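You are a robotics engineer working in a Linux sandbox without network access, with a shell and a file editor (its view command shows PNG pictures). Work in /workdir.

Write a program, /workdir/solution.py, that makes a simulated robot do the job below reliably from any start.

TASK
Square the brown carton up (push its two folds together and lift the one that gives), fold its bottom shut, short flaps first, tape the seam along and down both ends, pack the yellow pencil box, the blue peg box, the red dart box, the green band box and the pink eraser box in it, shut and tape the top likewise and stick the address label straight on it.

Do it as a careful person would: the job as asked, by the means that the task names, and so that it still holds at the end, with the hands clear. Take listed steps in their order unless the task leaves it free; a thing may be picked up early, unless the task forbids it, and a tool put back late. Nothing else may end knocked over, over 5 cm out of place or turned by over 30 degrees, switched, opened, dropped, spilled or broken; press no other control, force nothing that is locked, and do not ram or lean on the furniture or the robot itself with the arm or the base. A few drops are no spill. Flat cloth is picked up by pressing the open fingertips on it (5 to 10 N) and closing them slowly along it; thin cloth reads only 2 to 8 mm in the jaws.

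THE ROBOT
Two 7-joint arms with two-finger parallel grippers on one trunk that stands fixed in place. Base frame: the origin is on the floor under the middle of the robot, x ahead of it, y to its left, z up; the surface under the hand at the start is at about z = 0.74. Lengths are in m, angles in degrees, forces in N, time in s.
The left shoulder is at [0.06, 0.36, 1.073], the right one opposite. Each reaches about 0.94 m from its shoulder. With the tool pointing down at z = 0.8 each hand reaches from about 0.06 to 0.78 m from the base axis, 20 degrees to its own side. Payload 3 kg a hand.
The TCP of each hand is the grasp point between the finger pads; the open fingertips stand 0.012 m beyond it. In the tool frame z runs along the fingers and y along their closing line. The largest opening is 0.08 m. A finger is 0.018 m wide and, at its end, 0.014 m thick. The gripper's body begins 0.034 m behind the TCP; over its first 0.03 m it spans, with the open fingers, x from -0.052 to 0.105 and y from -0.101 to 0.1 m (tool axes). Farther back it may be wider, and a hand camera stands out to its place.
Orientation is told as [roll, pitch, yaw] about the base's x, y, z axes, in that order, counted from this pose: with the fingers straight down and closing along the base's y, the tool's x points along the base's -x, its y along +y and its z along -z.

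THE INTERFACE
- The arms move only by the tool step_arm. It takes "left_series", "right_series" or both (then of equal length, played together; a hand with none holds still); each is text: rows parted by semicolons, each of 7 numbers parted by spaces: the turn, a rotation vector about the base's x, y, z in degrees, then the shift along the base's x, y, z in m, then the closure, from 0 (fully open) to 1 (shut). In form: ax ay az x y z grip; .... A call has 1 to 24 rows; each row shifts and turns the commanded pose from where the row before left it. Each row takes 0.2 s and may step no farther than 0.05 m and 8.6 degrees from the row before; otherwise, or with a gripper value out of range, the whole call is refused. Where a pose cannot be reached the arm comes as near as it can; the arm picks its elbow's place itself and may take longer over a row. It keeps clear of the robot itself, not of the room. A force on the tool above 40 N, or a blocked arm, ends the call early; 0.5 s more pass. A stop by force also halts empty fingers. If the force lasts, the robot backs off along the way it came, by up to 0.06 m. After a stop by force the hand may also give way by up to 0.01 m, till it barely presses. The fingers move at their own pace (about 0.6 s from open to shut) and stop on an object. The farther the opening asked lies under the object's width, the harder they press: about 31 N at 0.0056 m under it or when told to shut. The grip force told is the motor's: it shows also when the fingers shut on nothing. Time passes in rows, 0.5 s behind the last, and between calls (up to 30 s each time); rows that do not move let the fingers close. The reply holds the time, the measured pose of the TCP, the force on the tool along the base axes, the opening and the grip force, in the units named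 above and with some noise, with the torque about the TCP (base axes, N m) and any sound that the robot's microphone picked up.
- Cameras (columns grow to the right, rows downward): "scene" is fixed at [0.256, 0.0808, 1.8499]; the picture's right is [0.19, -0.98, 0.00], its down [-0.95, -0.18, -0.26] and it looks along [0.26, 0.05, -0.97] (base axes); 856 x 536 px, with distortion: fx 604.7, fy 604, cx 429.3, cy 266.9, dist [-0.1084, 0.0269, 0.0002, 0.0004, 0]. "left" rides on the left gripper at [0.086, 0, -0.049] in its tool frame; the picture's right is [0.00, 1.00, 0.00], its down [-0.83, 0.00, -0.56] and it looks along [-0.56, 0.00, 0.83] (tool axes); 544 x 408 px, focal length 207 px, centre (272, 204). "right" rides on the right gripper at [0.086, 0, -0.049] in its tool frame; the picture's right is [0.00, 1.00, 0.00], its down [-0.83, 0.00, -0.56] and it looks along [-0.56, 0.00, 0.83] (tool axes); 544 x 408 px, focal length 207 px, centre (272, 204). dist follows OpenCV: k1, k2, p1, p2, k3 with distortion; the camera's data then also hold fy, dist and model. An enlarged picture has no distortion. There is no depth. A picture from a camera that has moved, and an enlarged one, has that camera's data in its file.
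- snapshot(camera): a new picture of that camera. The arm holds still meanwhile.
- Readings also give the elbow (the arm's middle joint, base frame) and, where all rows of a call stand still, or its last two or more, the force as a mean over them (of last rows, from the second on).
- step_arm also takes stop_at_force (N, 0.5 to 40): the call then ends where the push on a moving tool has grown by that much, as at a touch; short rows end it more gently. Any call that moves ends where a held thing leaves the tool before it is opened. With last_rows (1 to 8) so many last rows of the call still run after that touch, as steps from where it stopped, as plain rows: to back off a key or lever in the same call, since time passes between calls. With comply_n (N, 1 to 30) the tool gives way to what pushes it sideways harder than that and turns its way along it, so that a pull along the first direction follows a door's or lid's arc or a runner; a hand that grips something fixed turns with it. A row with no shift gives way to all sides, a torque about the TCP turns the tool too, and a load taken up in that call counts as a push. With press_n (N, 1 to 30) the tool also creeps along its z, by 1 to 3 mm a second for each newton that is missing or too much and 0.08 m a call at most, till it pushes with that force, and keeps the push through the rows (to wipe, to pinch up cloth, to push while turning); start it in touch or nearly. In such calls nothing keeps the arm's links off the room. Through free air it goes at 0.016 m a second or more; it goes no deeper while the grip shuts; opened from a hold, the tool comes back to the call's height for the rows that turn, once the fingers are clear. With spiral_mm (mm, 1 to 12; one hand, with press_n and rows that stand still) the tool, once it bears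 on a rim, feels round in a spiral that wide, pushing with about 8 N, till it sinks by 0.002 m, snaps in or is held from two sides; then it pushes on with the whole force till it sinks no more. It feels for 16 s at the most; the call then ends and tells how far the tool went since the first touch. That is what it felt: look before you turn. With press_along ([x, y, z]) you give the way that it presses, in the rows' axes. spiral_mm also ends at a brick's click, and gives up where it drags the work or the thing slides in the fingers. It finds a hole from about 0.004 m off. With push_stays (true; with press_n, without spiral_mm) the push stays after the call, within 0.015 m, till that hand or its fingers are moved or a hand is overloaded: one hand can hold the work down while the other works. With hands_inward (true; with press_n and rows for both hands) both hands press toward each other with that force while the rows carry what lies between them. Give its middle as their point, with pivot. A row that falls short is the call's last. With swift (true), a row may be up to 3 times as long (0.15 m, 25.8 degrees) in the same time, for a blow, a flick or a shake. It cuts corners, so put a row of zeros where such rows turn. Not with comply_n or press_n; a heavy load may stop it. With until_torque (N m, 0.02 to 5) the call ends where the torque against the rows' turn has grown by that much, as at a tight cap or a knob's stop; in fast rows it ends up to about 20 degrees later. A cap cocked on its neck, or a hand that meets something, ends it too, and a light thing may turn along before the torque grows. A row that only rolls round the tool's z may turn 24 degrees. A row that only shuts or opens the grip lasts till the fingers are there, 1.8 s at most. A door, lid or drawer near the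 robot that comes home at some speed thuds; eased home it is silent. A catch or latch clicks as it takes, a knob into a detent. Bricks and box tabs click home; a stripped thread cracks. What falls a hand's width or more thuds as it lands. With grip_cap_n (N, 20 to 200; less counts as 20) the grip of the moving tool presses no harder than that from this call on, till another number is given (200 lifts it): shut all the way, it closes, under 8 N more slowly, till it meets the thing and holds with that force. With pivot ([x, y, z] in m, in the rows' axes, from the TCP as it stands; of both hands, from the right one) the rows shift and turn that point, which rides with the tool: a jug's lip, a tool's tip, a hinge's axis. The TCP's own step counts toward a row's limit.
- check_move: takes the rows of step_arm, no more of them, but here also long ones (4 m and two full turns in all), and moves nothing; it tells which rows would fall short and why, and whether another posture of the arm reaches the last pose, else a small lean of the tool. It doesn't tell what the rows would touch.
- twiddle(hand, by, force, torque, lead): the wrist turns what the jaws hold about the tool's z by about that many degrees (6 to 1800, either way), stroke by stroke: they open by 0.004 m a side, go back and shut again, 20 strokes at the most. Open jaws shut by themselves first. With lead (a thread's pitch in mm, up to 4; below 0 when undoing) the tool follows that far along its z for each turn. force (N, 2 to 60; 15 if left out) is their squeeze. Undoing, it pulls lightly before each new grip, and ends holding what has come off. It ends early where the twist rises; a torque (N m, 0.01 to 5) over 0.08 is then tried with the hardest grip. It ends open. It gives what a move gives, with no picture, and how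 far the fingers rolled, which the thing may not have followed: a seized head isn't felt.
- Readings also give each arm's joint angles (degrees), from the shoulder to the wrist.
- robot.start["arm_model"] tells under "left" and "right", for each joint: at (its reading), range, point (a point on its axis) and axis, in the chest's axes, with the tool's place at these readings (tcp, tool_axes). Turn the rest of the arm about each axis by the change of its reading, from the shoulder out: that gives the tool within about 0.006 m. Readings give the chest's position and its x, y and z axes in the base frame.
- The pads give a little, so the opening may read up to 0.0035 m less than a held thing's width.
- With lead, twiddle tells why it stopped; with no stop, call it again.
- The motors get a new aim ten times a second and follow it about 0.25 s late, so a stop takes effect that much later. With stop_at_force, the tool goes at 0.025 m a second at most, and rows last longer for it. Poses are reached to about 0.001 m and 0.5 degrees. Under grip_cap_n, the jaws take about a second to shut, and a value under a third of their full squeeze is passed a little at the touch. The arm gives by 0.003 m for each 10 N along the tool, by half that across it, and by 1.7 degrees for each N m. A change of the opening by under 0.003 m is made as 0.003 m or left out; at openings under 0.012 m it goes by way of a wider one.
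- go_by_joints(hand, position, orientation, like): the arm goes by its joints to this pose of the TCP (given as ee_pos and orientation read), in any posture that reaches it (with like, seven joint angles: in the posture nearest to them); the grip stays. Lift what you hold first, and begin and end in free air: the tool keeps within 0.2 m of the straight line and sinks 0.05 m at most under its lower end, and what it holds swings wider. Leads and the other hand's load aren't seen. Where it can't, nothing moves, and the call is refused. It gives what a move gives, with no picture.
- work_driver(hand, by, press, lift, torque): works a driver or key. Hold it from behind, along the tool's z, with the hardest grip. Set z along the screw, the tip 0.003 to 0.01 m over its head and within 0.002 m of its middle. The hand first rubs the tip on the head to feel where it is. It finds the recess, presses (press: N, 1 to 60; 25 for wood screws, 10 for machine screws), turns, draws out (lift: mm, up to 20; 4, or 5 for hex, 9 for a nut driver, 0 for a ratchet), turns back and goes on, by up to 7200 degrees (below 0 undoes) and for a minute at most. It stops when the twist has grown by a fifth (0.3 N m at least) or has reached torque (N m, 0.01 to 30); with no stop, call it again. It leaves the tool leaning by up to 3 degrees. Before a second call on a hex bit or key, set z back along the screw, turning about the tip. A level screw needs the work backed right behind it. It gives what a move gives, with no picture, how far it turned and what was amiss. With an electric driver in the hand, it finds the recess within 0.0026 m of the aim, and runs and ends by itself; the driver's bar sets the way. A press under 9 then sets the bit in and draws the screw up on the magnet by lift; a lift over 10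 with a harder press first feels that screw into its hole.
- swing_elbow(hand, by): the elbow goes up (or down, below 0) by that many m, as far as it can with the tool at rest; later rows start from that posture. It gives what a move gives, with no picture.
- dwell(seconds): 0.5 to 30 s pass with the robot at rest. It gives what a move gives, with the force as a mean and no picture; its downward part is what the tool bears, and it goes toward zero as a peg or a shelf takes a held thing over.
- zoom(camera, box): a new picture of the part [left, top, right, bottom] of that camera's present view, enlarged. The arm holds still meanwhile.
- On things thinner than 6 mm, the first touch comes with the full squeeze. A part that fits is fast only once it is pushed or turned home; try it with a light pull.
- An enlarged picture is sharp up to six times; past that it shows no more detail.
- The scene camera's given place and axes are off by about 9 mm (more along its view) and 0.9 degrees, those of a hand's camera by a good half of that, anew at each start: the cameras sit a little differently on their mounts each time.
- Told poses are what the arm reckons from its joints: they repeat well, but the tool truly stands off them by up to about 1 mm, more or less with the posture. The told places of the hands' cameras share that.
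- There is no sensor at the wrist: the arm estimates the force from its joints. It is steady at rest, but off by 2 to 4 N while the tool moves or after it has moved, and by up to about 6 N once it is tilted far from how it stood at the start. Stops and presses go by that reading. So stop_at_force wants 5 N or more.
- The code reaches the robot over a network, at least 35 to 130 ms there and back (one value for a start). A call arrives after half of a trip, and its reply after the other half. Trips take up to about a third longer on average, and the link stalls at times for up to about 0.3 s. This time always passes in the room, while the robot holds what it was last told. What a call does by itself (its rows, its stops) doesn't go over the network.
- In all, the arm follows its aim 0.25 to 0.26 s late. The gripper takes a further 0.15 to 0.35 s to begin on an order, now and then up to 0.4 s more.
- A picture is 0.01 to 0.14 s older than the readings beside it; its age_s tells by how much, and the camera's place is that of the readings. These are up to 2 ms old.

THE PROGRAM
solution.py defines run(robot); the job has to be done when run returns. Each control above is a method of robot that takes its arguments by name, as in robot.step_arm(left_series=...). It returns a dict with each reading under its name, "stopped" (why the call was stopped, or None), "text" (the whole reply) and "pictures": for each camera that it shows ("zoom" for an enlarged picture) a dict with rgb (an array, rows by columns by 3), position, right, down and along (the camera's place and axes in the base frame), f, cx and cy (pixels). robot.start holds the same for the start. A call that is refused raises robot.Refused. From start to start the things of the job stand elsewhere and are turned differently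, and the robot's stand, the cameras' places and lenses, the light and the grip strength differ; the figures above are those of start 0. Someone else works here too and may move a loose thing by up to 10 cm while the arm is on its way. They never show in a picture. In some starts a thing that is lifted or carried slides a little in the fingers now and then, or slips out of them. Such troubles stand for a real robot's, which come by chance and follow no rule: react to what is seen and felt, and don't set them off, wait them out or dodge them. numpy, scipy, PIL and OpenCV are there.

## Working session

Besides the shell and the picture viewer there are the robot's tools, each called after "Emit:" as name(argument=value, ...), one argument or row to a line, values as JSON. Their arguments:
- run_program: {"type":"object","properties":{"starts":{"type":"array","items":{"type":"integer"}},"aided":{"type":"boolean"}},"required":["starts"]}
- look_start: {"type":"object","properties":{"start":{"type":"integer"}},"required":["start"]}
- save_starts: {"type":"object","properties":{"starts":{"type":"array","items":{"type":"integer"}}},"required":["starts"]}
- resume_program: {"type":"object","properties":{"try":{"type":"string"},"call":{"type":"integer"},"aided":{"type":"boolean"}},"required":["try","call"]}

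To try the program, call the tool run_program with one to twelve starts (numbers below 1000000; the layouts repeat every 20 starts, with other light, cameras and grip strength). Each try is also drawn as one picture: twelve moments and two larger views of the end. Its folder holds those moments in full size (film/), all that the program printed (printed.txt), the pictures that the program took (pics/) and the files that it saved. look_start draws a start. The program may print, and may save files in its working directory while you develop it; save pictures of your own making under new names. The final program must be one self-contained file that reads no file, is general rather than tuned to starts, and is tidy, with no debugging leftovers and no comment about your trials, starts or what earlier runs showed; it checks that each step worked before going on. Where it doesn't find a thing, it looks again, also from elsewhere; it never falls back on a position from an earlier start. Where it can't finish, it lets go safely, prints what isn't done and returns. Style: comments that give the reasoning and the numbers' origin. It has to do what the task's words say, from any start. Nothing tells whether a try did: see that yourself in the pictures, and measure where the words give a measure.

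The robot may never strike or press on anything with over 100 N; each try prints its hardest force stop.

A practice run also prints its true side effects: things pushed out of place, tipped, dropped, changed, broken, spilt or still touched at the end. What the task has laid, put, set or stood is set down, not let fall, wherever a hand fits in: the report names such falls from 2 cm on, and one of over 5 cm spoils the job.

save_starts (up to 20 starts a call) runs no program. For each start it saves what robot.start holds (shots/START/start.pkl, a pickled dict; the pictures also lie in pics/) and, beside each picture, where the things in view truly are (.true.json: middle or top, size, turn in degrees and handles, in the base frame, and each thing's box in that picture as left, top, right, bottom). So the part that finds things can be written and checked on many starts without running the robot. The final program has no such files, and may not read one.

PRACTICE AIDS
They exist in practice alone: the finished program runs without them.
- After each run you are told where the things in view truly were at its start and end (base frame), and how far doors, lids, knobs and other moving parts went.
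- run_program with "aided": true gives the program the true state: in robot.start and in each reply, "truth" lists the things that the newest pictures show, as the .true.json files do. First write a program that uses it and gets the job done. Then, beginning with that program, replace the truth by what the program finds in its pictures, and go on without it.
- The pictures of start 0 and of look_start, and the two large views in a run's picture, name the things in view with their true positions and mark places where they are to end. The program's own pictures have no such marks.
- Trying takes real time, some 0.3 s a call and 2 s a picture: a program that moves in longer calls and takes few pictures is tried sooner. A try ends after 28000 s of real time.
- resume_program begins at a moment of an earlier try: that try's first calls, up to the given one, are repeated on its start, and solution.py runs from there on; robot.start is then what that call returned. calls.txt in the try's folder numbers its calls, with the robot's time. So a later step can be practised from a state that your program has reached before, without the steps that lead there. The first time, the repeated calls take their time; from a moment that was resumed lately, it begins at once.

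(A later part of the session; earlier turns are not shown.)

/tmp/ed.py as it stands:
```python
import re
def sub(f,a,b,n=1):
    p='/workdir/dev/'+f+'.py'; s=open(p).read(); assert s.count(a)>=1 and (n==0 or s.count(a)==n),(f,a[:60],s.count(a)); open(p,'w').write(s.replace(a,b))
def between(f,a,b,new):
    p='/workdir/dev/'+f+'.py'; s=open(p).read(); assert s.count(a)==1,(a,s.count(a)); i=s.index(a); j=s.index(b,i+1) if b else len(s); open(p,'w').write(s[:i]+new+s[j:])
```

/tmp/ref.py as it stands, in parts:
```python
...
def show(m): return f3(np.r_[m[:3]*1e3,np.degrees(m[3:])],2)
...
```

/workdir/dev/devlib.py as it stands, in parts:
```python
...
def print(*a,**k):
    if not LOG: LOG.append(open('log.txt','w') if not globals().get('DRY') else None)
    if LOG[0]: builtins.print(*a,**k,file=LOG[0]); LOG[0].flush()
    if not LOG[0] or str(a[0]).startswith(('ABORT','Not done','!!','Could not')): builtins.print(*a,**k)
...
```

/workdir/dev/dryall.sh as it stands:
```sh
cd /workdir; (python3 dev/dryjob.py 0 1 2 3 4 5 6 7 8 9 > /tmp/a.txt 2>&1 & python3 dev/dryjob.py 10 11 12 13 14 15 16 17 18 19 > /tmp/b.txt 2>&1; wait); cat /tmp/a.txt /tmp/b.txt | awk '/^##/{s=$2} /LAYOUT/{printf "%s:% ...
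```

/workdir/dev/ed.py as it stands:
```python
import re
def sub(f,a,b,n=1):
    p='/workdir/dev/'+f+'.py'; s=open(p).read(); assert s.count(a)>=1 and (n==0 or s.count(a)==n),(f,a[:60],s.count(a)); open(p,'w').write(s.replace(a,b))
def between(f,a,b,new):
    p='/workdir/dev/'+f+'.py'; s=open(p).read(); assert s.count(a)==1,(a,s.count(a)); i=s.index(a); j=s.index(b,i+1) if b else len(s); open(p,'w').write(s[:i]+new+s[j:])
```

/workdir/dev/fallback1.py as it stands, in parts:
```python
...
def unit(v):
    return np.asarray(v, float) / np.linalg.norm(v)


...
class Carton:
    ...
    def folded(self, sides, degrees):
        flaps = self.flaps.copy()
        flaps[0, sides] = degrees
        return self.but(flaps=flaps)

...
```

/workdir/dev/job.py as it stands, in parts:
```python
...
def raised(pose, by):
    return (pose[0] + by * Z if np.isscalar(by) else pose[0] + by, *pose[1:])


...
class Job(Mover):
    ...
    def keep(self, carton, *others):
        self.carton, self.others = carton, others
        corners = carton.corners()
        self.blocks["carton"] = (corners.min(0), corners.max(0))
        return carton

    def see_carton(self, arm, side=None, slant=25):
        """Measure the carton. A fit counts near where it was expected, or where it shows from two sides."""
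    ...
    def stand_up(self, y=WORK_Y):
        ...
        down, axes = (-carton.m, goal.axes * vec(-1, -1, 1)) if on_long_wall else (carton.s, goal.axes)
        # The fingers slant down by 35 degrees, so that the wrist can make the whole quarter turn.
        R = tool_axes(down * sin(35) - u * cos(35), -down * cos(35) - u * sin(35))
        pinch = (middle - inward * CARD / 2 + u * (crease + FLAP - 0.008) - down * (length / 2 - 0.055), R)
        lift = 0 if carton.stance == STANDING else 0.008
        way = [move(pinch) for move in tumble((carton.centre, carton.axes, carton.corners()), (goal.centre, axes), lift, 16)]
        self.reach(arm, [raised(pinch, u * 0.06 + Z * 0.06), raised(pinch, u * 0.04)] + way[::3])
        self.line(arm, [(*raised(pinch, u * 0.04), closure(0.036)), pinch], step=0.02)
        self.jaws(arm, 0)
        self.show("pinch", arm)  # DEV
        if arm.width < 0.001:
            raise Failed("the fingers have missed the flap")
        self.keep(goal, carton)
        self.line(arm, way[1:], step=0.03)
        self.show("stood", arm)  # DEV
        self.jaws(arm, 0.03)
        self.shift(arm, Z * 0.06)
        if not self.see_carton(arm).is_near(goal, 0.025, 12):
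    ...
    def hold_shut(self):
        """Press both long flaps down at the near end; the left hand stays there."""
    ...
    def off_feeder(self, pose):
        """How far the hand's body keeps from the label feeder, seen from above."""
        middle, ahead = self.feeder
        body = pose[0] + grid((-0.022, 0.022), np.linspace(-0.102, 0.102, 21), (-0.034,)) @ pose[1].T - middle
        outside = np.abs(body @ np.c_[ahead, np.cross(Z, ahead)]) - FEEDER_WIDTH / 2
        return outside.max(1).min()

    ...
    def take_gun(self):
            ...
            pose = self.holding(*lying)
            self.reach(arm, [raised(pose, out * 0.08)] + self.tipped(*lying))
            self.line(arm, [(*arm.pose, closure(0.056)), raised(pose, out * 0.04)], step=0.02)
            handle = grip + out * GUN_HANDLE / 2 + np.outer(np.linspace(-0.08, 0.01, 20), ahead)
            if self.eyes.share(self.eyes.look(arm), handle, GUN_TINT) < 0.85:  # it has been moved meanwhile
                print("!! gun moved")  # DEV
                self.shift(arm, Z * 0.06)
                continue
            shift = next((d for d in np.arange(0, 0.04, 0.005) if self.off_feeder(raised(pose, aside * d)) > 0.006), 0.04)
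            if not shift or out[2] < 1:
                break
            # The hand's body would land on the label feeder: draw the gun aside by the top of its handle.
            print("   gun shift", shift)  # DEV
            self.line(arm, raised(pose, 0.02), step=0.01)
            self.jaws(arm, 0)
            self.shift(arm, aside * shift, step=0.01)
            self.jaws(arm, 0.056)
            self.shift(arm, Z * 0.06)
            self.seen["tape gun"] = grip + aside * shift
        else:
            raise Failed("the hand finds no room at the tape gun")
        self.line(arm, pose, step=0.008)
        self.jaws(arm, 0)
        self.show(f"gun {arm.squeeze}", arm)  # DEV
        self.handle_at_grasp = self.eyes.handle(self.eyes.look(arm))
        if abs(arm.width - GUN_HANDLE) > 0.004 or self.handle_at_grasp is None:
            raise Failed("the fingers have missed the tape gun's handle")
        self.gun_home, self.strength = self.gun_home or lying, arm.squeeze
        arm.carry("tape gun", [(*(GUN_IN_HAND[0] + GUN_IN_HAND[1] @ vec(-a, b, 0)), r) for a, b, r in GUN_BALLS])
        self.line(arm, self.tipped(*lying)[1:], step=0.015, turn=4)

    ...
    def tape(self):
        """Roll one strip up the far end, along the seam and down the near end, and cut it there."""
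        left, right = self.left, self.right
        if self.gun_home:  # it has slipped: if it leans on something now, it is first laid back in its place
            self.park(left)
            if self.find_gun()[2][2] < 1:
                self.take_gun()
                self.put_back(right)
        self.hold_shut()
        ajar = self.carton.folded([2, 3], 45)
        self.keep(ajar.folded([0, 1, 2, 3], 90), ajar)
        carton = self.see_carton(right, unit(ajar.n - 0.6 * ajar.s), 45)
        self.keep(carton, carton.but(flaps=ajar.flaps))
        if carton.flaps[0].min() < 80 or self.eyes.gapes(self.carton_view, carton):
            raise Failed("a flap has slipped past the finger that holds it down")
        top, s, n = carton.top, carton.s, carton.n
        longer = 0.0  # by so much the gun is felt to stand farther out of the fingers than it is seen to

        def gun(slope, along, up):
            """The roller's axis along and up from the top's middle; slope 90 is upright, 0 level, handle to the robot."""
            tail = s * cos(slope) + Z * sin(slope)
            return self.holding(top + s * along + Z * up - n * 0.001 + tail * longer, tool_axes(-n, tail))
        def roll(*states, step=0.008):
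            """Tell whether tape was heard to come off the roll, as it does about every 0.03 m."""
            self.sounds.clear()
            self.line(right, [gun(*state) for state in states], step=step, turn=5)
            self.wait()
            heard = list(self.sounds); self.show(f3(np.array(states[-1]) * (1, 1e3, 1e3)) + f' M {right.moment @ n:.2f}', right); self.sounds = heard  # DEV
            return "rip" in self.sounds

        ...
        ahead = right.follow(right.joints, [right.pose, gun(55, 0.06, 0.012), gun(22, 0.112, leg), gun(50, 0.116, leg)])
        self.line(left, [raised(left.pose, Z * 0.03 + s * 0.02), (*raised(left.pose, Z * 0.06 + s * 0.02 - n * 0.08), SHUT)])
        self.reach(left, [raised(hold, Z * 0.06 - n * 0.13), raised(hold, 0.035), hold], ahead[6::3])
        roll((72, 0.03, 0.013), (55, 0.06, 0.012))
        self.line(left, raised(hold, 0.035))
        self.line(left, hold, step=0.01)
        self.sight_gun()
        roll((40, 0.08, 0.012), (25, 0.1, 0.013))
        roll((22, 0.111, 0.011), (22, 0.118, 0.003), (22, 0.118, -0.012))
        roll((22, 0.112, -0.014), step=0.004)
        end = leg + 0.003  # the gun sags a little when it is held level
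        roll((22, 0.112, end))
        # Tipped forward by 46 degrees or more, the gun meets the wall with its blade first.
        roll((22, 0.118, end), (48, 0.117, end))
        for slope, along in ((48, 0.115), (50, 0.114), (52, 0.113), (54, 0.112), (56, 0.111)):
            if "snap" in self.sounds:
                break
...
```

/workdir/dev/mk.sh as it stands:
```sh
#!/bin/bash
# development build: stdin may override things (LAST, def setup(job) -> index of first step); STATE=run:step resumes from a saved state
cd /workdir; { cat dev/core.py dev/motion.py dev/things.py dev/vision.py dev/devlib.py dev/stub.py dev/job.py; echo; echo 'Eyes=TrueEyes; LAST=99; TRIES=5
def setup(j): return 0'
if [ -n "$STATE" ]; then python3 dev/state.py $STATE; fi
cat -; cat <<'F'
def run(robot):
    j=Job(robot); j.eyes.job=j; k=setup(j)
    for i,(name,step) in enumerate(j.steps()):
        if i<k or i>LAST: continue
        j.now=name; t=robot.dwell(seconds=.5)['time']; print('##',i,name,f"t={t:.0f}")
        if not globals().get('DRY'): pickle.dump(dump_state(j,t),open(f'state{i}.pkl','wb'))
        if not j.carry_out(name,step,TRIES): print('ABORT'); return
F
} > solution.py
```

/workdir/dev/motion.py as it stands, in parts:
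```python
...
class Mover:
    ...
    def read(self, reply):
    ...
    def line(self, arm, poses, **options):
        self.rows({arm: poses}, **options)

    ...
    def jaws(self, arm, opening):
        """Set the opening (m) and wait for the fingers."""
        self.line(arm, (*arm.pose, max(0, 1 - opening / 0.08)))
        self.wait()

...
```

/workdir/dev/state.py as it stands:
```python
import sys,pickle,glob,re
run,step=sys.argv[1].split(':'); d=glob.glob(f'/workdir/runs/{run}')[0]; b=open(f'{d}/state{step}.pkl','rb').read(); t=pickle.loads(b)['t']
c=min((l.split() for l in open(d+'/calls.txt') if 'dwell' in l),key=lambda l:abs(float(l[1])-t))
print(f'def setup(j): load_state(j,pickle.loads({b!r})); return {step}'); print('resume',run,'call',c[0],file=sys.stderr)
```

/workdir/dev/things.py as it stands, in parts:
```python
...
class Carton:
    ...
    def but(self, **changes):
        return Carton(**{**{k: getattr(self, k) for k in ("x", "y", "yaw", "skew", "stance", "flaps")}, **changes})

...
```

```bash
cd /workdir; python3 - <<'E'
exec(open('/workdir/dev/ed.py').read())
sub('job','''        self.hold_shut()
        ajar = self.carton.folded([2, 3], 45)
        self.keep(ajar.folded([0, 1, 2, 3], 90), ajar)
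        carton = self.see_carton(right, unit(ajar.n - 0.6 * ajar.s), 45)
        self.keep(carton, carton.but(flaps=ajar.flaps))
''','''        self.hold_shut()
        unheld = self.carton  # its flaps stand ajar, unless a faulty strip keeps them down already
        self.keep(unheld.folded([0, 1, 2, 3], 90), unheld)
        carton = self.see_carton(right, unit(unheld.n - 0.6 * unheld.s), 45)
        self.keep(carton, carton.but(flaps=unheld.flaps))
''')
between('job','''            shift = next((d for d in np.arange(0, 0.04, 0.005)''','''            # The hand's body would land''','''            shift = next((d for d in np.arange(0, 0.04, 0.005) if self.off_feeder(raised(pose, aside * d)) > 0.011), 0.04)
            if not shift or out[2] < 1:
                self.line(arm, pose, step=0.008)
                if np.linalg.norm(arm.measured[0] - pose[0]) < 0.003:
                    break
                print("!! gun blocked")  # DEV
                shift = 0.025
''')
sub('job','''        self.line(arm, pose, step=0.008)
        self.jaws(arm, 0)
        self.show(f"gun''','''        self.jaws(arm, 0)
        self.show(f"gun''')
sub('job','''roll((22, 0.111, 0.011), (22, 0.118, 0.003), (22, 0.118, -0.012))''','''roll((22, 0.113, 0.011), (22, 0.121, 0.003), (22, 0.121, -0.012))''')
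E
grep -n "def take_gun" -A42 dev/job.py
```

```text
433:    def take_gun(self):
434-        arm = self.right
435-        self.gun_in_hand = GUN_IN_HAND
436-        for _ in range(4):
437-            grip, ahead, out = self.find_gun()
438-            aside = np.cross(out, ahead)
439-            lying = (grip - ahead * GUN_GRIP[0] - aside * GUN_GRIP[1], tool_axes(-out, -ahead))
440-            pose = self.holding(*lying)
441-            self.reach(arm, [raised(pose, out * 0.08)] + self.tipped(*lying))
442-            self.line(arm, [(*arm.pose, closure(0.056)), raised(pose, out * 0.04)], step=0.02)
443-            handle = grip + out * GUN_HANDLE / 2 + np.outer(np.linspace(-0.08, 0.01, 20), ahead)
444-            if self.eyes.share(self.eyes.look(arm), handle, GUN_TINT) < 0.85:  # it has been moved meanwhile
445-                print("!! gun moved")  # DEV
446-                self.shift(arm, Z * 0.06)
447-                continue
448-            shift = next((d for d in np.arange(0, 0.04, 0.005) if self.off_feeder(raised(pose, aside * d)) > 0.011), 0.04)
449-            if not shift or out[2] < 1:
450-                self.line(arm, pose, step=0.008)
451-                if np.linalg.norm(arm.measured[0] - pose[0]) < 0.003:
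452-                    break
453-                print("!! gun blocked")  # DEV
454-                shift = 0.025
455-            # The hand's body would land on the label feeder: draw the gun aside by the top of its handle.
456-            print("   gun shift", shift)  # DEV
457-            self.line(arm, raised(pose, 0.02), step=0.01)
458-            self.jaws(arm, 0)
459-            self.shift(arm, aside * shift, step=0.01)
460-            self.jaws(arm, 0.056)
461-            self.shift(arm, Z * 0.06)
462-            self.seen["tape gun"] = grip + aside * shift
463-        else:
464-            raise Failed("the hand finds no room at the tape gun")
465-        self.jaws(arm, 0)
466-        self.show(f"gun {arm.squeeze}", arm)  # DEV
467-        self.handle_at_grasp = self.eyes.handle(self.eyes.look(arm))
468-        if abs(arm.width - GUN_HANDLE) > 0.004 or self.handle_at_grasp is None:
469-            raise Failed("the fingers have missed the tape gun's handle")
470-        self.gun_home, self.strength = self.gun_home or lying, arm.squeeze
471-        arm.carry("tape gun", [(*(GUN_IN_HAND[0] + GUN_IN_HAND[1] @ vec(-a, b, 0)), r) for a, b, r in GUN_BALLS])
472-        self.line(arm, self.tipped(*lying)[1:], step=0.015, turn=4)
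473-
474-    def sight_gun(self):
475-        """See how the gun has moved in the fingers since they shut on it; tell whether it can be used so."""
```

```bash
cd /workdir && dev/mk.sh </dev/null; bash dev/dryall.sh 2>&1 | tail -40
```

```text
0:8/581 1:8/598 
14:   !audit left lim/wall/free/own/other (3.04,9.01,3.03,4.56,-0.03) (0.466,0.029,0.869) (33,25,1,113,15,66,-109)
2:8/588 3:8/594 4:7/603 5:7/619 
14:   !audit left lim/wall/free/own/other (3.04,3.29,3.03,4.56,-0.03) (0.466,0.029,0.869) (33,25,1,113,15,66,-109)
6:8/595 7:9/601 8:9/598 9:8/604 10:10/615 
14:   !audit left lim/wall/free/own/other (2.76,3.08,3.03,4.51,-0.03) (0.436,0.029,0.869) (36,22,0,119,17,64,-109)
11:5/611 
14:   !audit left lim/wall/free/own/other (2.98,2.70,3.03,4.55,-0.03) (0.460,0.029,0.869) (34,25,1,114,15,66,-109)
12:7/601 
14:   !audit left lim/wall/free/own/other (2.92,3.04,3.03,4.54,-0.03) (0.453,0.029,0.869) (34,24,1,116,16,65,-109)
13:7/587 
14:   !audit left lim/wall/free/own/other (3.04,3.09,3.03,4.56,-0.03) (0.466,0.029,0.869) (33,25,1,113,15,66,-109)
14:8/603 15:7/589 
14:   !audit left lim/wall/free/own/other (3.04,4.53,3.03,4.56,-0.03) (0.466,0.029,0.869) (33,25,1,113,15,66,-109)
16:8/595 17:8/590 18:10/586 
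14:   !audit left lim/wall/free/own/other (3.04,6.69,3.03,4.56,-0.03) (0.466,0.029,0.869) (33,25,1,113,15,66,-109)
19:9/602 
```

```bash
cd /workdir && cat dev/job.py
```

```text
# ---------------------------------------------------------------- the job

TIP = vec(0, 0, 0.012)  # the fingertips, in tool axes,
TIP_EDGE = vec(0.009, 0, 0.012)  # and their edge on the camera's side
OPEN, SHUT = 0.0, 1.0
WORK_Y = 0.05  # here both arms reach all round the carton, between the tray and the gun


def closure(opening):
    return float(np.clip(1 - opening / 0.08, 0, 1))


def leaning(outward, degrees, camera):
    """Tool axes of a hand that points down, its wrist leaning toward outward."""
    return tool_axes(-outward * sin(degrees) - Z * cos(degrees), camera)


def lowest_tip(R):
    """From the TCP to the lowest corner of the shut fingertips."""
    corners = grid((-0.009, 0.009), (-0.014, 0.014), (0.012,)) @ R.T
    return corners[corners[:, 2].argmin()]


def span(width, twist):
    """The opening of the jaws, 0.018 m wide, on a box that they hold twisted by so many degrees."""
    return (width + 0.018 * np.abs(sin(twist))) / cos(twist)


def raised(pose, by):
    return (pose[0] + by * Z if np.isscalar(by) else pose[0] + by, *pose[1:])


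def flap_edge(carton, side, along, degrees, radius=FLAP):
    """Point on the outer face of a flap that is folded in by degrees, radius from its crease.

    At the flap's edge it lies up to 0.002 m deep in the card: a fingertip that presses so on
    the edge leads the flap by friction, and keeps the light carton from sliding away.
    """
    middle, way, inward, _, crease = carton.wall(side)
    if radius == FLAP:
        radius -= min(0.002, 0.0012 * cos(degrees) / max(sin(degrees), 0.01))
    return (middle + way * along + Z * crease + radius * (inward * sin(degrees) + Z * cos(degrees))
            + CARD * (Z * sin(degrees) - inward * cos(degrees)))


def tumble(before, after, clearance, steps):
    """Rigid moves (a function of a pose each) that turn the carton over, just clear of the table."""
    (c0, axes0, corners), (c1, axes1) = before, after
    moves = []
    for f in np.linspace(0, 1, steps):
        Q = Rotation.from_rotvec(turn_between(axes0, axes1) * f, degrees=True).as_matrix()
        c = c0 + (c1 - c0) * f
        c[2] = TABLE - ((corners - c0) @ Q.T)[:, 2].min() + clearance * min(1, 4 * f, 4 * (1 - f) + 0.1)
        moves.append(lambda pose, c=c, Q=Q: (c + Q @ (pose[0] - c0), Q @ pose[1], *pose[2:]))
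    return moves


class Job(Mover):
    """The steps of the job. Each looks where its things are now, acts, and checks the outcome."""

    def __init__(self, robot):
        super().__init__(robot)
        self.eyes = Eyes(robot)
        self.carton, self.others = None, ()  # as it is expected, and as it may be if a move has gone wrong
        self.carton_view = self.work_x = self.lane = self.feeder = None
        self.gun_home = self.gun_in_hand = self.handle_at_grasp = self.box_home = self.label_axes = None
        self.stock = {}  # the boxes that lie round the one to be taken, as last measured
        self.strength = 20.0  # the right hand's squeeze in N: a weak one, till it has been read

    # -------- looking

    def park(self, arm):
        """Out of the other hand's way, high over its own side of the table."""
        spot = vec(0.45, -0.42 if arm is self.right else 0.32, 1.08)
        if np.linalg.norm(arm.pose[0] - spot) > 0.02:
            self.reach(arm, (spot, tool_axes(-Z, -X + 0.5 * arm.sign * Y)))

    def view(self, arm, point, side, slant, distance, size):
        """A picture of what lies round point, from that distance, slant degrees off the vertical toward side."""
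        # The fingers hide what lies over 55 degrees off the tool's axis; 25 is the middle of the rest.
        R = leaning(side, slant - 25, side)
        self.reach(arm, (point + distance * (side * sin(slant) + Z * cos(slant)) - R @ CAMERA_PLACE, R))
        return self.eyes.look(arm, point, size)

    def views_round(self, arm, name, facing, slant, distance, size):
        """Pictures of where a thing was last seen, from one side after another, as far as the arm gets there."""
        for turn in (0, -60, 60, -120, 120, 180):
            with suppress(NoWay):
                yield self.view(arm, self.seen[name], -heading(facing + turn * arm.sign), slant, distance, size)

    def search(self, arm, name, find, size, distance, facing=0):
        """Measure a thing from near by where it was last seen; if it is not there, look from farther off first."""
        def from_afar():
            with suppress(NoWay):
                self.park(arm)
                yield self.eyes.look(arm)
            for slant, turn in ((40, 0), (20, 0), (45, 30)):
                yield from self.views_round(arm, name, facing + turn, slant, distance + 0.12, 1)

        def from_near(count):
            for found in filter(None, map(find, islice(self.views_round(arm, name, facing, 20, distance, size), count))):
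                moved, self.seen[name] = np.linalg.norm((found[0] - self.seen[name])[:2]), found[0]
                if moved < size / 5:
                    return found

        if found := from_near(1):
            return found
        for rough in filter(None, map(find, from_afar())):
            if enlarged := find(self.eyes.look(arm, rough[0], size)):
                self.seen[name] = enlarged[0]
                return from_near(4) or enlarged
        raise Failed(f"the {name} is not to be seen")

    def keep(self, carton, *others):
        self.carton, self.others = carton, others
        corners = carton.corners()
        self.blocks["carton"] = (corners.min(0), corners.max(0))
        return carton

    def see_carton(self, arm, side=None, slant=25):
        """Measure the carton. A fit counts near where it was expected, or where it shows from two sides."""
        expected = self.carton
        if expected.skew > 80:
            point, side, slant, distance, size = expected.centre, -X, 20, 0.3, 0.55
        elif expected.stance != STANDING:  # its open end tells the most
            point, side, slant, distance, size = expected.centre + expected.u * 0.05, -X, 45, 0.32, 0.55
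        else:
            point, distance, size = vec(expected.x, expected.y, expected.corners()[:, 2].max() - 0.04), 0.25, 0.44
            side = arm.sign * expected.n if side is None else side
        earlier = [expected]
        for turn, more in ((0, 0), (35 * arm.sign, 0.04), (-35 * arm.sign, 0.08), (0, 0.12)):
            try:
                self.carton_view = self.view(arm, point, rot(Z, turn) @ side, slant, distance + more, size + 3 * more)
            except NoWay:
                continue
            found, fit = self.eyes.carton(self.carton_view, [*earlier, *self.others])
            if fit > SURE and any(found.is_near(carton, 0.03, 10) for carton in (*earlier, *self.others)) or \
                    fit > LIKELY and any(found.is_near(carton, 0.012, 4) for carton in earlier):
                return self.keep(found)
            if fit > LIKELY:
                earlier.append(found)
        raise Failed(f"no {expected.stance} carton is to be seen")

    def survey(self):
        """Four pictures with each hand, well turned against each other, tell how the cameras sit and where things lie."""
        views = []
        for arm in (self.right, self.left):
            out = -arm.sign * Y
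            for spot, lean, by, camera in ((vec(0.40, 0, 1.10) + out * 0.12, X, 12, -X),
                                           (vec(0.50, 0, 1.02) + out * 0.14, out, 12, out - 0.5 * X),
                                           (vec(0.46, 0, 1.04) + out * 0.10, out, 10, -out - 0.5 * X)):
                self.reach(arm, (spot, leaning(lean, by, camera)))
                views.append(self.eyes.look(arm))
            self.park(arm)
            views.append(self.eyes.look(arm))
        self.keep(self.eyes.calibrate(views))
        self.wall, self.leaflet, tray = self.eyes.bounds(views)
        if not len(tray):
            raise Failed("the stock tray is not to be seen")
        for name in BOXES:
            found = self.eyes.box(views[-1], name) or self.eyes.box(views[-2], name)
            self.seen[name] = found[0] if found else tray.mean(0)
        right_side = {}
        for name, find in (("tape gun", self.eyes.gun), ("address label", self.eyes.label)):
            self.seen[name] = self.right.pose[0] * vec(1, 1, 0) + Z * TABLE
            right_side[name] = next(filter(None, map(find, views[:4])), None) or self.search(self.right, name, find, 0.5, 0.3)
            self.seen[name] = right_side[name][0]
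        self.park(self.right)
        label, ahead = right_side["address label"]
        self.feeder = (label + ahead * FEEDER_SETBACK, ahead)
        # The flat carton is 0.34 m wide, and the gun's roll stands out 0.095 m from its handle.
        low, high = self.seen["tape gun"][1] + 0.095 + 0.17, tray[:, 1].min() - 0.015 - 0.17
        self.work_x = float(np.clip(self.carton.x, 0.47, 0.52))
        self.lane = max((low + high) / 2 + 0.005, min(high - 0.035, WORK_Y))

    # -------- squaring

    def align_flat(self):
        """Slide the flat carton square before the robot, with room for a finger at each fold."""
        arm = self.left
        goal = Carton(self.work_x, self.lane, 0, 88, FLAT)
        for _ in range(8):
            carton = self.see_carton(arm)
            if carton.is_near(goal, 0.012, 4):
                return carton
            # Two fingertips 0.004 m deep (10 N) hold it better than the table does. They stand in line
            # with the creases, where it is equally thick under both.
            z, R = TABLE + 0.012 + TIP[2] - 0.004, rot(Z, wrap(carton.yaw, 180)) @ tool_axes(-Z, -Y)
            turn = float(np.clip(carton.yaw, -60, 60))
            start, end = (vec(carton.x, carton.y, z), R, OPEN), (vec(goal.x, goal.y, z), rot(Z, -turn) @ R, OPEN)
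            self.reach(arm, [raised(start, 0.08), start, end])
            self.line(arm, raised(start, 0.014))
            self.line(arm, start, step=0.006)
            self.show("drag", arm)  # DEV
            self.line(arm, [end, end], step=0.015, turn=5)
            self.show("dragged", arm)  # DEV
            self.shift(arm, Z * 0.08)
            self.keep(goal.but(yaw=carton.yaw - turn))
        raise Failed("the flat carton does not slide into place")

    def square(self):
        if self.carton.skew > 45:
            self.open_tube(self.align_flat())
            self.park(self.right)
            if self.see_carton(self.left).skew > 45:
                raise Failed("the carton has sprung back")

    def open_tube(self, flat):
        """Push the folds together, lift the left one, and press the tube on past square.

        The creases spring back by about 55 degrees, so it is taken to their end, 135 degrees.
        """
        e = -flat.s
        joint = vec(*(flat.centre - e * (LONG - SHORT) / 2)[:2], TABLE)  # the crease that stays on the table

        def folds(opened, rise, push, lift=0.002, slide=0.0):
            out, foot = CARD * max(sin(rise), sin(opened - rise)) - push, joint + e * slide
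            # The push opens the tube only if it bears close to the seam between the layers.
            left = foot + e * (LONG * cos(rise) + out) + Z * (LONG * sin(rise) + 0.0041 + lift)
            right = foot - e * (SHORT * cos(opened - rise) + out) + Z * (SHORT * sin(opened - rise) - 0.0028 + lift)
            # The hands lean out so far that their cameras stay clear of the upper walls.
            Rl, Rr = leaning(e, max(10, min(rise, opened / 2) - 15), -e), leaning(-e, np.clip(rise - 15, 0, 56), e)
            return {self.left: (left - Rl @ TIP_EDGE, Rl, 0.3), self.right: (right - Rr @ TIP_EDGE, Rr, 0.3)}

        def through(*states, step=0.015):
            self.rows({arm: [state[arm] for state in states] for arm in self.arms}, step=step)

        diamond = [folds(a, a / 2, 0) for a in np.linspace(32, 143, 26)[1:]]
        # As the tube springs back it is led over onto its short wall, and to the left, away from the gun.
        # The slide comes early, while the spring still holds it between the fingers.
        back = [folds(135 - 42 * f, 68 + 10 * f, 0, slide=0.09 * min(1, 1.6 * f)) for f in np.linspace(0, 1, 9)]
        for arm in self.arms:
            self.reach(arm, [state[arm] for state in [folds(2, 0, -0.008, 0.08), folds(2, 0, 0, 0)] + diamond[::6] + back[::4]])
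        self.keep(Carton(*(joint + e * 0.045)[:2], flat.yaw, 18, LYING), Carton(*(joint + e * 0.07)[:2], flat.yaw, 36, LYING),
                  flat, flat.but(skew=0), flat.but(skew=64))
        through(folds(2, 0, -0.008, 0.012), step=0.04)
        through(folds(2, 0, -0.008, 0.004), step=0.008)
        through(folds(2, 0, -0.008, 0), step=0.002)  # the fingertips all but touch the table
        through(folds(2, 0, 0.01, 0), step=0.006)  # the arms give: about 24 N
        self.show("push")  # DEV
        through(folds(10, 8, 0.01, 0), step=0.01)
        through(folds(16, 14, 0.002, 0), folds(24, 16, 0.001), folds(32, 18, 0), step=0.01)
        self.show("32")  # DEV
        try:
            through(*diamond)
        except Failed as failure:  # a fold that rides up a finger can jam there; backing off frees it
            print("!! diamond", failure)  # DEV
            apart = [np.linalg.norm(state[self.left][0] - self.left.pose[0]) for state in diamond]
            through(*diamond[np.argmin(apart):])
        self.show("143")  # DEV
        through(*back)
        self.show("back")  # DEV
        self.shift(self.right, -e * 0.035, step=0.004)
        self.shift(self.left, e * 0.035, step=0.006)
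        self.rows({arm: raised(arm.pose, Z * 0.14 * (arm is self.right) - arm.sign * e * 0.05) for arm in self.arms})

    def prop_up(self):
        """A tube that has been jolted sags under its own weight. A light push on its upper fold rights it."""
        arm, carton = self.left, self.carton
        e, R = -carton.m, leaning(-carton.m, 10, carton.m)
        foot = carton.centre + carton.s * LONG / 2 + e * SHORT / 2
        arc = [(foot + e * (LONG * cos(a) + CARD) + Z * (LONG * sin(a) - 0.01) - R @ TIP_EDGE, R, 0.3)
               for a in np.linspace(90 - carton.skew, 84, 6)]
        arc = [raised(arc[0], e * 0.02 + Z * 0.05), raised(arc[0], e * 0.015)] + arc + [raised(arc[-1], e * 0.03 + Z * 0.02)]
        self.reach(arm, arc)
        self.keep(Carton(*(foot - e * 0.06)[:2], carton.yaw, 18, LYING), carton)
        self.line(arm, arc[1:], step=0.008)
        self.see_carton(arm)

    def stand_up(self, y=WORK_Y):
        """Pinch the right flap of the carton's open end, and stand it at the place of work with that end on top."""
        if self.carton.stance == LYING and self.carton.skew > 26:
            self.prop_up()
        arm, carton = self.left, self.carton
        goal = carton.but(x=self.work_x, y=y, yaw=carton.skew / 2 - 3, stance=STANDING)
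        if carton.is_near(goal, 0.025, 12):
            return
        # Lying on a long wall, it has a short flap on the right, which is to become the far one.
        on_long_wall, u = carton.stance == FLAT, carton.u
< truncated lines 282-597 >
...               with suppress(NoWay):
                    view = self.view(arm, top + end * 0.09, rot(Z, turn) @ end, 45, 0.2, 0.3)
                    covered |= self.eyes.taped(view, seam, n)  # where it glares from one side, it shows from another
                    if self.eyes.taped(view, leg, n).all():
                        break
            else:
                raise Failed(f"no tape shows on the {name} end")
        if carton.flaps[0].min() < 80 or not covered.all():
            raise Failed("the tape does not cover the whole seam")

    # -------- turning over and packing

    def lay_down(self):
        """Both hands tip the carton onto its far wall, which brings its open end toward the robot."""
        carton = self.carton
        if carton.stance == LYING:
            return
        s, n = carton.s, carton.n
        goal = Carton(self.work_x + 0.04, WORK_Y - 0.01, 0, 0, LYING, carton.flaps[::-1])
        moves = tumble((carton.centre, carton.axes, carton.corners()),
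                       (goal.centre, goal.axes * vec(-1, 1, -1)), 0.02, 13)

        def grasp(arm, push):
            # Fingertips hold on a wall only when they point at it nearly level.
            R = rot(n, 32) @ tool_axes(-arm.sign * n * cos(8) - Z * sin(8), Z)
            # So high up and so near the end that rises, the hand's body passes over the gun and the boxes.
            side = carton.centre + s * 0.055 + Z * 0.018 + arm.sign * n * (SHORT / 2 + CARD - push)
            return side - R @ TIP_EDGE, R, 0.3

        for arm in self.arms:
            self.reach(arm, [raised(grasp(arm, -0.04), 0.1)] + [move(grasp(arm, 0)) for move in moves[::4]]
                       + [raised(moves[-1](grasp(arm, -0.04)), 0.1)])
        self.keep(goal, carton)
        self.rows({arm: grasp(arm, -0.025) for arm in self.arms})
        self.rows({arm: grasp(arm, 0.007) for arm in self.arms}, step=0.008)
        self.show("press")  # DEV
        self.rows({arm: [move(grasp(arm, 0.007)) for move in moves[1:]] for arm in self.arms}, step=0.02)
        self.show("turned")  # DEV
        self.rows({arm: moves[-1](grasp(arm, -0.025)) for arm in self.arms}, step=0.01)
        self.rows({arm: raised(moves[-1](grasp(arm, -0.04)), 0.1) for arm in self.arms})
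        self.park(self.right)
        if self.see_carton(self.left).stance != LYING:
            raise Failed("the carton has not tipped over")
        # Farther out, the hand that folds the top's far flap would come near the leaflet.
        self.work_x = float(np.clip(self.leaflet - 0.22, 0.44, self.work_x))

    def in_the_way(self, pose, opening):
        """Another box on which a finger would land, or None. Over its lowest 0.02 m a finger is up to 0.016 m thick."""
        across = opening / 2 + vec(0, 0.008, 0.016)
        fingers = pose[0] + grid((-0.009, 0, 0.009), np.r_[across, -across], (TIP[2],)) @ pose[1].T
        for middle, along, size in self.stock.values():
            if (np.abs((fingers - middle) @ np.c_[along, np.cross(Z, along), Z]) < np.array(size) / 2 + 0.003).all(1).any():
                return middle, along, size

    def reach_box(self, middle, along, size):
        """Go over a box for the plainest grasp that keeps off wall and carton: (pose, opening, width, twist, shift).

        Beside them the hand must be twisted against the box, or take it near its end; at full
        stretch it must lean.
        """
        options = []
        for quarter in range(4):
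            way, width = rot(Z, 90 * quarter) @ along, size[1 - quarter % 2]
            for twist, shift, lean in grid((0, 12, -12, 24, -24, 36, -36), (0, 0.02, -0.02), (0, 20)):
                if span(width, twist) < 0.068 and abs(shift) < size[0] / 3.5:
                    camera, opening = rot(Z, twist) @ way, min(span(width, twist) + 0.018, 0.08)
                    R = leaning(-camera if camera[0] > 0 else camera, lean, camera)
                    # The fingertips stay over the tray's rim, or they would drag the tray as they shut.
                    z = max(middle[2] + size[2] / 2 - 0.006, TRAY_RIM + 0.0015 - lowest_tip(R)[2])
                    pose = (vec(*middle[:2], z) + way * shift, R)
                    cost = abs(twist) / 30 + abs(shift) * 15 + lean / 40 + 0.3 * (quarter % 2) + 0.1 * camera @ (X - Y)
                    options.append((cost + bool(self.in_the_way(pose, opening)), pose, opening, width, twist, shift))
        for _, pose, *rest in sorted(options, key=lambda option: option[0]):
            hand, radii = pose[0] + LINK_BALLS[-1][:, :3] @ pose[1].T, LINK_BALLS[-1][:, 3]
            off_carton = np.linalg.norm(np.clip(hand, *self.blocks["carton"]) - hand, axis=1)
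            way = [raised(pose, 0.08), pose, raised(pose, 0.2)]
            if (np.minimum(self.wall - hand[:, 1], off_carton) - radii).min() > 0.006 and \
                    self.choose(self.left, way)[1].max(initial=0) > 0.2:
                with suppress(NoWay):
                    self.reach(self.left, way)
                    return pose, *rest
        if middle[1] - self.carton.y < 0.2:  # a box that has slipped may lie close by the carton
            self.see_carton(self.left)
            self.stand_up(WORK_Y - 0.11)
        raise Failed("the box lies where the hand cannot take it")

    def draw_apart(self, box, other):
        """Make room for a finger: press the shut fingertips on a box and slide it away from the other."""
        arm, (middle, _, size) = self.left, box
        R = arm.pose[1]
        top = (middle + Z * size[2] / 2 - lowest_tip(R) * Z, R, SHUT)
        self.line(arm, [raised(top, 0.03)] * 3 + [raised(top, 0.003)], step=0.01)
        # The arm gives by 0.0003 m a newton, and 5 N hold the box better than the tray does.
        for _ in range(6):
            self.shift(arm, -Z * 0.0015)
            if arm.measured[0][2] - arm.pose[0][2] > 0.0015:
                break
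        self.show("pressed", arm)  # DEV
        self.shift(arm, R @ Y * np.sign((middle - other[0]) @ R @ Y) * 0.026, step=0.006)
        self.show("drawn", arm)  # DEV
        self.shift(arm, Z * 0.06)

    def take_box(self, name):
        """Grip and lift a box; tell its width, and how the hand was twisted and shifted against it."""
        arm, self.stock = self.left, {}

        def look():
            view = self.eyes.look(arm)
            self.stock.update({other: box for other in list(BOXES)[list(BOXES).index(name) + 1:]
                               if (box := self.eyes.box(view, other))})
            return view

        self.line(arm, (*arm.pose, OPEN))
        box = self.search(arm, name, lambda view: self.eyes.box(view, name), 0.25, 0.22, 70)
        look()
        for attempt in range(7):  # a last look from just above it tells whether it has been moved meanwhile
            pose, opening, width, twist, shift = self.reach_box(*box)
            print("  ", twist, shift, f3(pose[1][:, 2], 2), f"{opening:.3f}")  # DEV
            self.line(arm, (*raised(pose, 0.04), closure(opening)))
            planned, box = box, self.eyes.box(look(), name)
            if box is None:
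                raise Failed(f"the {name} has been moved")
            pose = raised(pose, (box[0] - planned[0]) * vec(1, 1, 0))
            if np.linalg.norm(box[0] - planned[0]) > 0.008 or abs(wrap(bearing(box[1]) - bearing(planned[1]), 180)) > 10:
                self.shift(arm, Z * 0.05)
            elif other := self.in_the_way(pose, opening):
                self.draw_apart(*((box, other) if attempt < 3 else (other, box)))  # the tray's rim may stop the first
            else:
                break
        else:
            raise Failed(f"the fingers find no room at the {name}")
        self.line(arm, pose, step=0.008)
        self.jaws(arm, 0)
        self.show(name, arm)  # DEV
        if arm.width < width - 0.006:
            raise Failed(f"the fingers have missed the {name}")
        arm.carry(name, [(x - shift, 0, 0.01, 0.028) for x in (-0.03, 0, 0.03)])
        self.box_home = pose
        self.shift(arm, Z * 0.2, step=0.03)
        return width, twist, shift

    def pack(self, name):
        if not self.eyes.inside(self.carton_view, self.carton, name):
            self.put_in(name)
        self.stand_up()

    def put_in(self, name):
        """The hand is wider than the carton, so each box is let go as deep in it as the fingers go."""
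        arm, carton = self.left, self.carton
        width, twist, shift = self.take_box(name)

        def drop():
            # A twisted box mostly turns straight in the jaws; their opening (the pads give by 0.0016 m) tells how far.
            twists = np.linspace(0, twist, 7)
            camera = rot(Z, np.interp(arm.width + 0.0016, span(width, twists), twists)) @ -carton.n
            # The hand stands upright, with its body 0.004 m over the flaps, however it leant to take the box.
            return carton.centre + carton.s * BOXES[name][2] - carton.n * shift + Z * (RIM - 0.03), tool_axes(-Z, camera)

        self.reach(arm, [raised(drop(), 0.09), drop()])
        self.eyes.look(arm)  # DEV
        self.line(arm, [raised(drop(), 0.07), drop()], step=0.015)
        arm.carry()
        self.jaws(arm, arm.width + 0.008)
        self.show("let go", arm)  # DEV
        self.shift(arm, Z * 0.08)
        self.seen[name], carton = carton.centre, self.see_carton(arm)
        if not self.eyes.inside(self.carton_view, carton, name):
            raise Failed(f"the {name} is not in the carton")

    # -------- the label

    def take_label(self):
        """Pinch the label's free end, and peel it up off its feeder."""
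        arm = self.right
        self.line(arm, (*arm.pose, closure(0.04)))
        middle, ahead = self.search(arm, "address label", self.eyes.label, 0.25, 0.22)
        # The fingers slant down by 40 degrees or more, else the hand would meet the table. Close to the
        # shoulder they must slant more, and come from the side.
        for pitch, side in ((40, 15), (46, 25), (52, 35)):
            R = tool_axes(ahead * cos(pitch) - Z * sin(pitch), np.cross(Z, ahead)) @ rot(Y, side)
            # Only 0.023 m of the label stand out, so the upper fingertip's low corner just bears on the feeder.
            pinch = (middle - ahead * (LABEL_LENGTH / 2 - 0.014) + Z * (0.001 + 0.009 * abs(R[2, 0])) - R @ TIP, R)
            peeled = raised(pinch, Z * 0.14 + ahead * 0.028)
            way = [raised(pinch, -R @ Z * 0.04), pinch, peeled]
            if self.choose(arm, way)[1].max(initial=0) > 0.45:
                break
        print("  ", pitch, side)  # DEV
        self.reach(arm, way)
        self.line(arm, pinch, step=0.012)
        self.jaws(arm, 0)
        self.show("label", arm)  # DEV
        self.line(arm, peeled, step=0.01)
        self.eyes.look(arm)  # DEV
        arm.carry("address label", [(0, 0, z, 0.04) for z in (0.04, 0.08)])
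        self.label_axes = rot(Z, -bearing(ahead)) @ R

    def label(self):
        """Lay the label along the seam from its far end on; the left hand pins that end, then dabs it down."""
        left, right, carton = self.left, self.right, self.carton
        self.park(left)
        if not right.thing:
            self.take_label()
        s, n, R = carton.s, carton.n, rot(Z, carton.yaw) @ self.label_axes
        place = carton.top + n * 0.026  # on the right flap, where the leaflet shows it
        far = place - s * LABEL_LENGTH / 2
        arc = [(far + 0.098 * (s * cos(a) + Z * sin(a)) - R @ TIP, R) for a in (50, 42, 34, 26, 18, 12, 8.5)]
        away = [raised(arc[-1], Z * 0.005 + s * 0.024), raised(arc[-1], Z * 0.03 + s * 0.04 + n * 0.04),
                raised(arc[-1], Z * 0.12 + n * 0.16)]
        self.reach(right, [raised(arc[0], 0.05)] + arc + away)
        right.carry()
        self.line(right, arc, step=0.012)
        Q = leaning(-s, 28, -s - n)

        def dab(along, across, up):
            return place + s * along + n * across + Z * up - lowest_tip(Q), Q, SHUT

        self.jaws(left, 0)
        self.reach(left, [dab(-0.048, -0.02, 0.06), dab(-0.048, -0.02, 0)])
        self.line(left, dab(-0.048, -0.02, 0.01))
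        self.line(left, dab(-0.048, -0.02, -0.003), step=0.005)
        self.show("pinned")  # DEV
        self.line(right, (*raised(right.pose, 0.005), closure(0.012)))
        self.wait()
        self.line(right, away[0], step=0.003)
        self.line(right, away[1:])
        self.line(left, dab(-0.048, -0.02, 0.012), step=0.01)
        for along in (-0.015, 0.015, 0.044):
            self.line(left, [dab(along, 0, 0.016), dab(along, 0, -0.003), dab(along, 0, -0.003), dab(along, 0, 0.014)], step=0.008)
        self.shift(left, Z * 0.08)
        carton = self.see_carton(left)
        slant = self.eyes.label_slant(self.carton_view, carton)
        print("   label slant", slant)  # DEV
        if slant is None or abs(slant) > 8:
            raise Failed("the label does not lie straight on the carton")

    # -------- the whole

    def let_go(self):
        """Draw the hands back from whatever they touch, and lay down the gun or a box.

        The left one comes last: if tape still joins the gun to the carton, it holds the carton meanwhile.
        """
        for arm in (self.right, self.left):
            with suppress(Failed):
                if not arm.thing:
                    self.jaws(arm, arm.width + 0.016)
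                if arm.thing or arm.pose[0][2] < 1:
                    self.shift(arm, Z * 0.1 - arm.pose[1] @ Z * 0.03, step=0.02)
                if arm.thing not in (None, "address label"):
                    self.put_back(arm)
        for arm in self.arms:
            with suppress(Failed):
                self.park(arm)

    def carry_out(self, name, step, tries=7):
        """After a mishap the hands draw back, the carton is looked at anew, and the step begins again."""
        for attempt in range(tries):
            try:
                if attempt and self.carton:
                    self.see_carton(self.left)
                step()
                return True
            except (Failed, self.robot.Refused) as failure:
                print(f"Could not {name}: {failure}")
                self.show(); self.q(); self.look(A(.48, 0, .85), .9)  # DEV
                self.let_go()
        return False

    def steps(self):
        return [("look round", self.survey),
                ("square the carton", self.square),
                ("stand it bottom up", self.stand_up),
                ("fold the bottom shut", self.fold_shut),
                ("tape the bottom", self.tape),
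                ("lay the carton down", self.lay_down),
                ("stand it top up", self.stand_up),
                *[("pack the " + name, lambda name=name: self.pack(name)) for name in BOXES],
                ("fold the top shut", self.fold_shut),
                ("tape the top", self.tape),
                ("stick the label on", self.label),
                ("take the hands clear", lambda: [self.park(arm) for arm in self.arms])]
```

```bash
cd /workdir && cat dev/run.py dev/mk.sh dev/fin.sh; wc -l dev/*.py
```

```text
def run(robot):
    job = Job(robot)
    steps = job.steps()
    for i, (name, step) in enumerate(steps):
        if not job.carry_out(name, step):
            print("Not done:", "; ".join(name for name, _ in steps[i:]))
            return
    print("Done: the carton is packed, taped and labelled.")
#!/bin/bash
# development build: stdin may override things (LAST, def setup(job) -> index of first step); STATE=run:step resumes from a saved state
cd /workdir; { cat dev/core.py dev/motion.py dev/things.py dev/vision.py dev/devlib.py dev/stub.py dev/job.py; echo; echo 'Eyes=TrueEyes; LAST=99; TRIES=5
def setup(j): return 0'
if [ -n "$STATE" ]; then python3 dev/state.py $STATE; fi
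cat -; cat <<'F'
def run(robot):
    j=Job(robot); j.eyes.job=j; k=setup(j)
    for i,(name,step) in enumerate(j.steps()):
        if i<k or i>LAST: continue
        j.now=name; t=robot.dwell(seconds=.5)['time']; print('##',i,name,f"t={t:.0f}")
        if not globals().get('DRY'): pickle.dump(dump_state(j,t),open(f'state{i}.pkl','wb'))
        if not j.carry_out(name,step,TRIES): print('ABORT'); return
F
} > solution.py
#!/bin/bash
# final build
cd /workdir; cat dev/head.py dev/core.py dev/motion.py dev/things.py dev/vision.py dev/job.py dev/run.py | grep -v '# DEV$' > solution.py; python3 -m py_compile solution.py; python3 -m pyflakes solution.py 2>/dev/null; wc -l solution.py
    58 dev/col.py
   192 dev/core.py
    53 dev/devlib.py
     3 dev/dry.py
    42 dev/dryjob.py
     5 dev/ed.py
    27 dev/fake.py
  1768 dev/fallback1.py
     5 dev/head.py
   877 dev/job.py
   688 dev/job_c10.py
   749 dev/job_c11.py
   873 dev/job_c14.py
    45 dev/keep.py
    75 dev/kin.py
     3 dev/last.py
     6 dev/lay.py
    23 dev/mont.py
   206 dev/motion.py
    12 dev/near.py
    46 dev/off.py
     5 dev/pp.py
    17 dev/pv.py
     6 dev/rect.py
    10 dev/run.py
    88 dev/st1.py
    49 dev/st2.py
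     4 dev/state.py
    90 dev/stub.py
    13 dev/tbox.py
     7 dev/tcal.py
    16 dev/tcart2.py
    22 dev/tcarton.py
    26 dev/tfind.py
    16 dev/tgun.py
    14 dev/thandle.py
    98 dev/things.py
    11 dev/tshut.py
     9 dev/vis.py
   500 dev/vision.py
   105 dev/vision0.py
   440 dev/vision_c10.py
   468 dev/vision_c11.py
   119 dev/xlib.py
  7889 total
```

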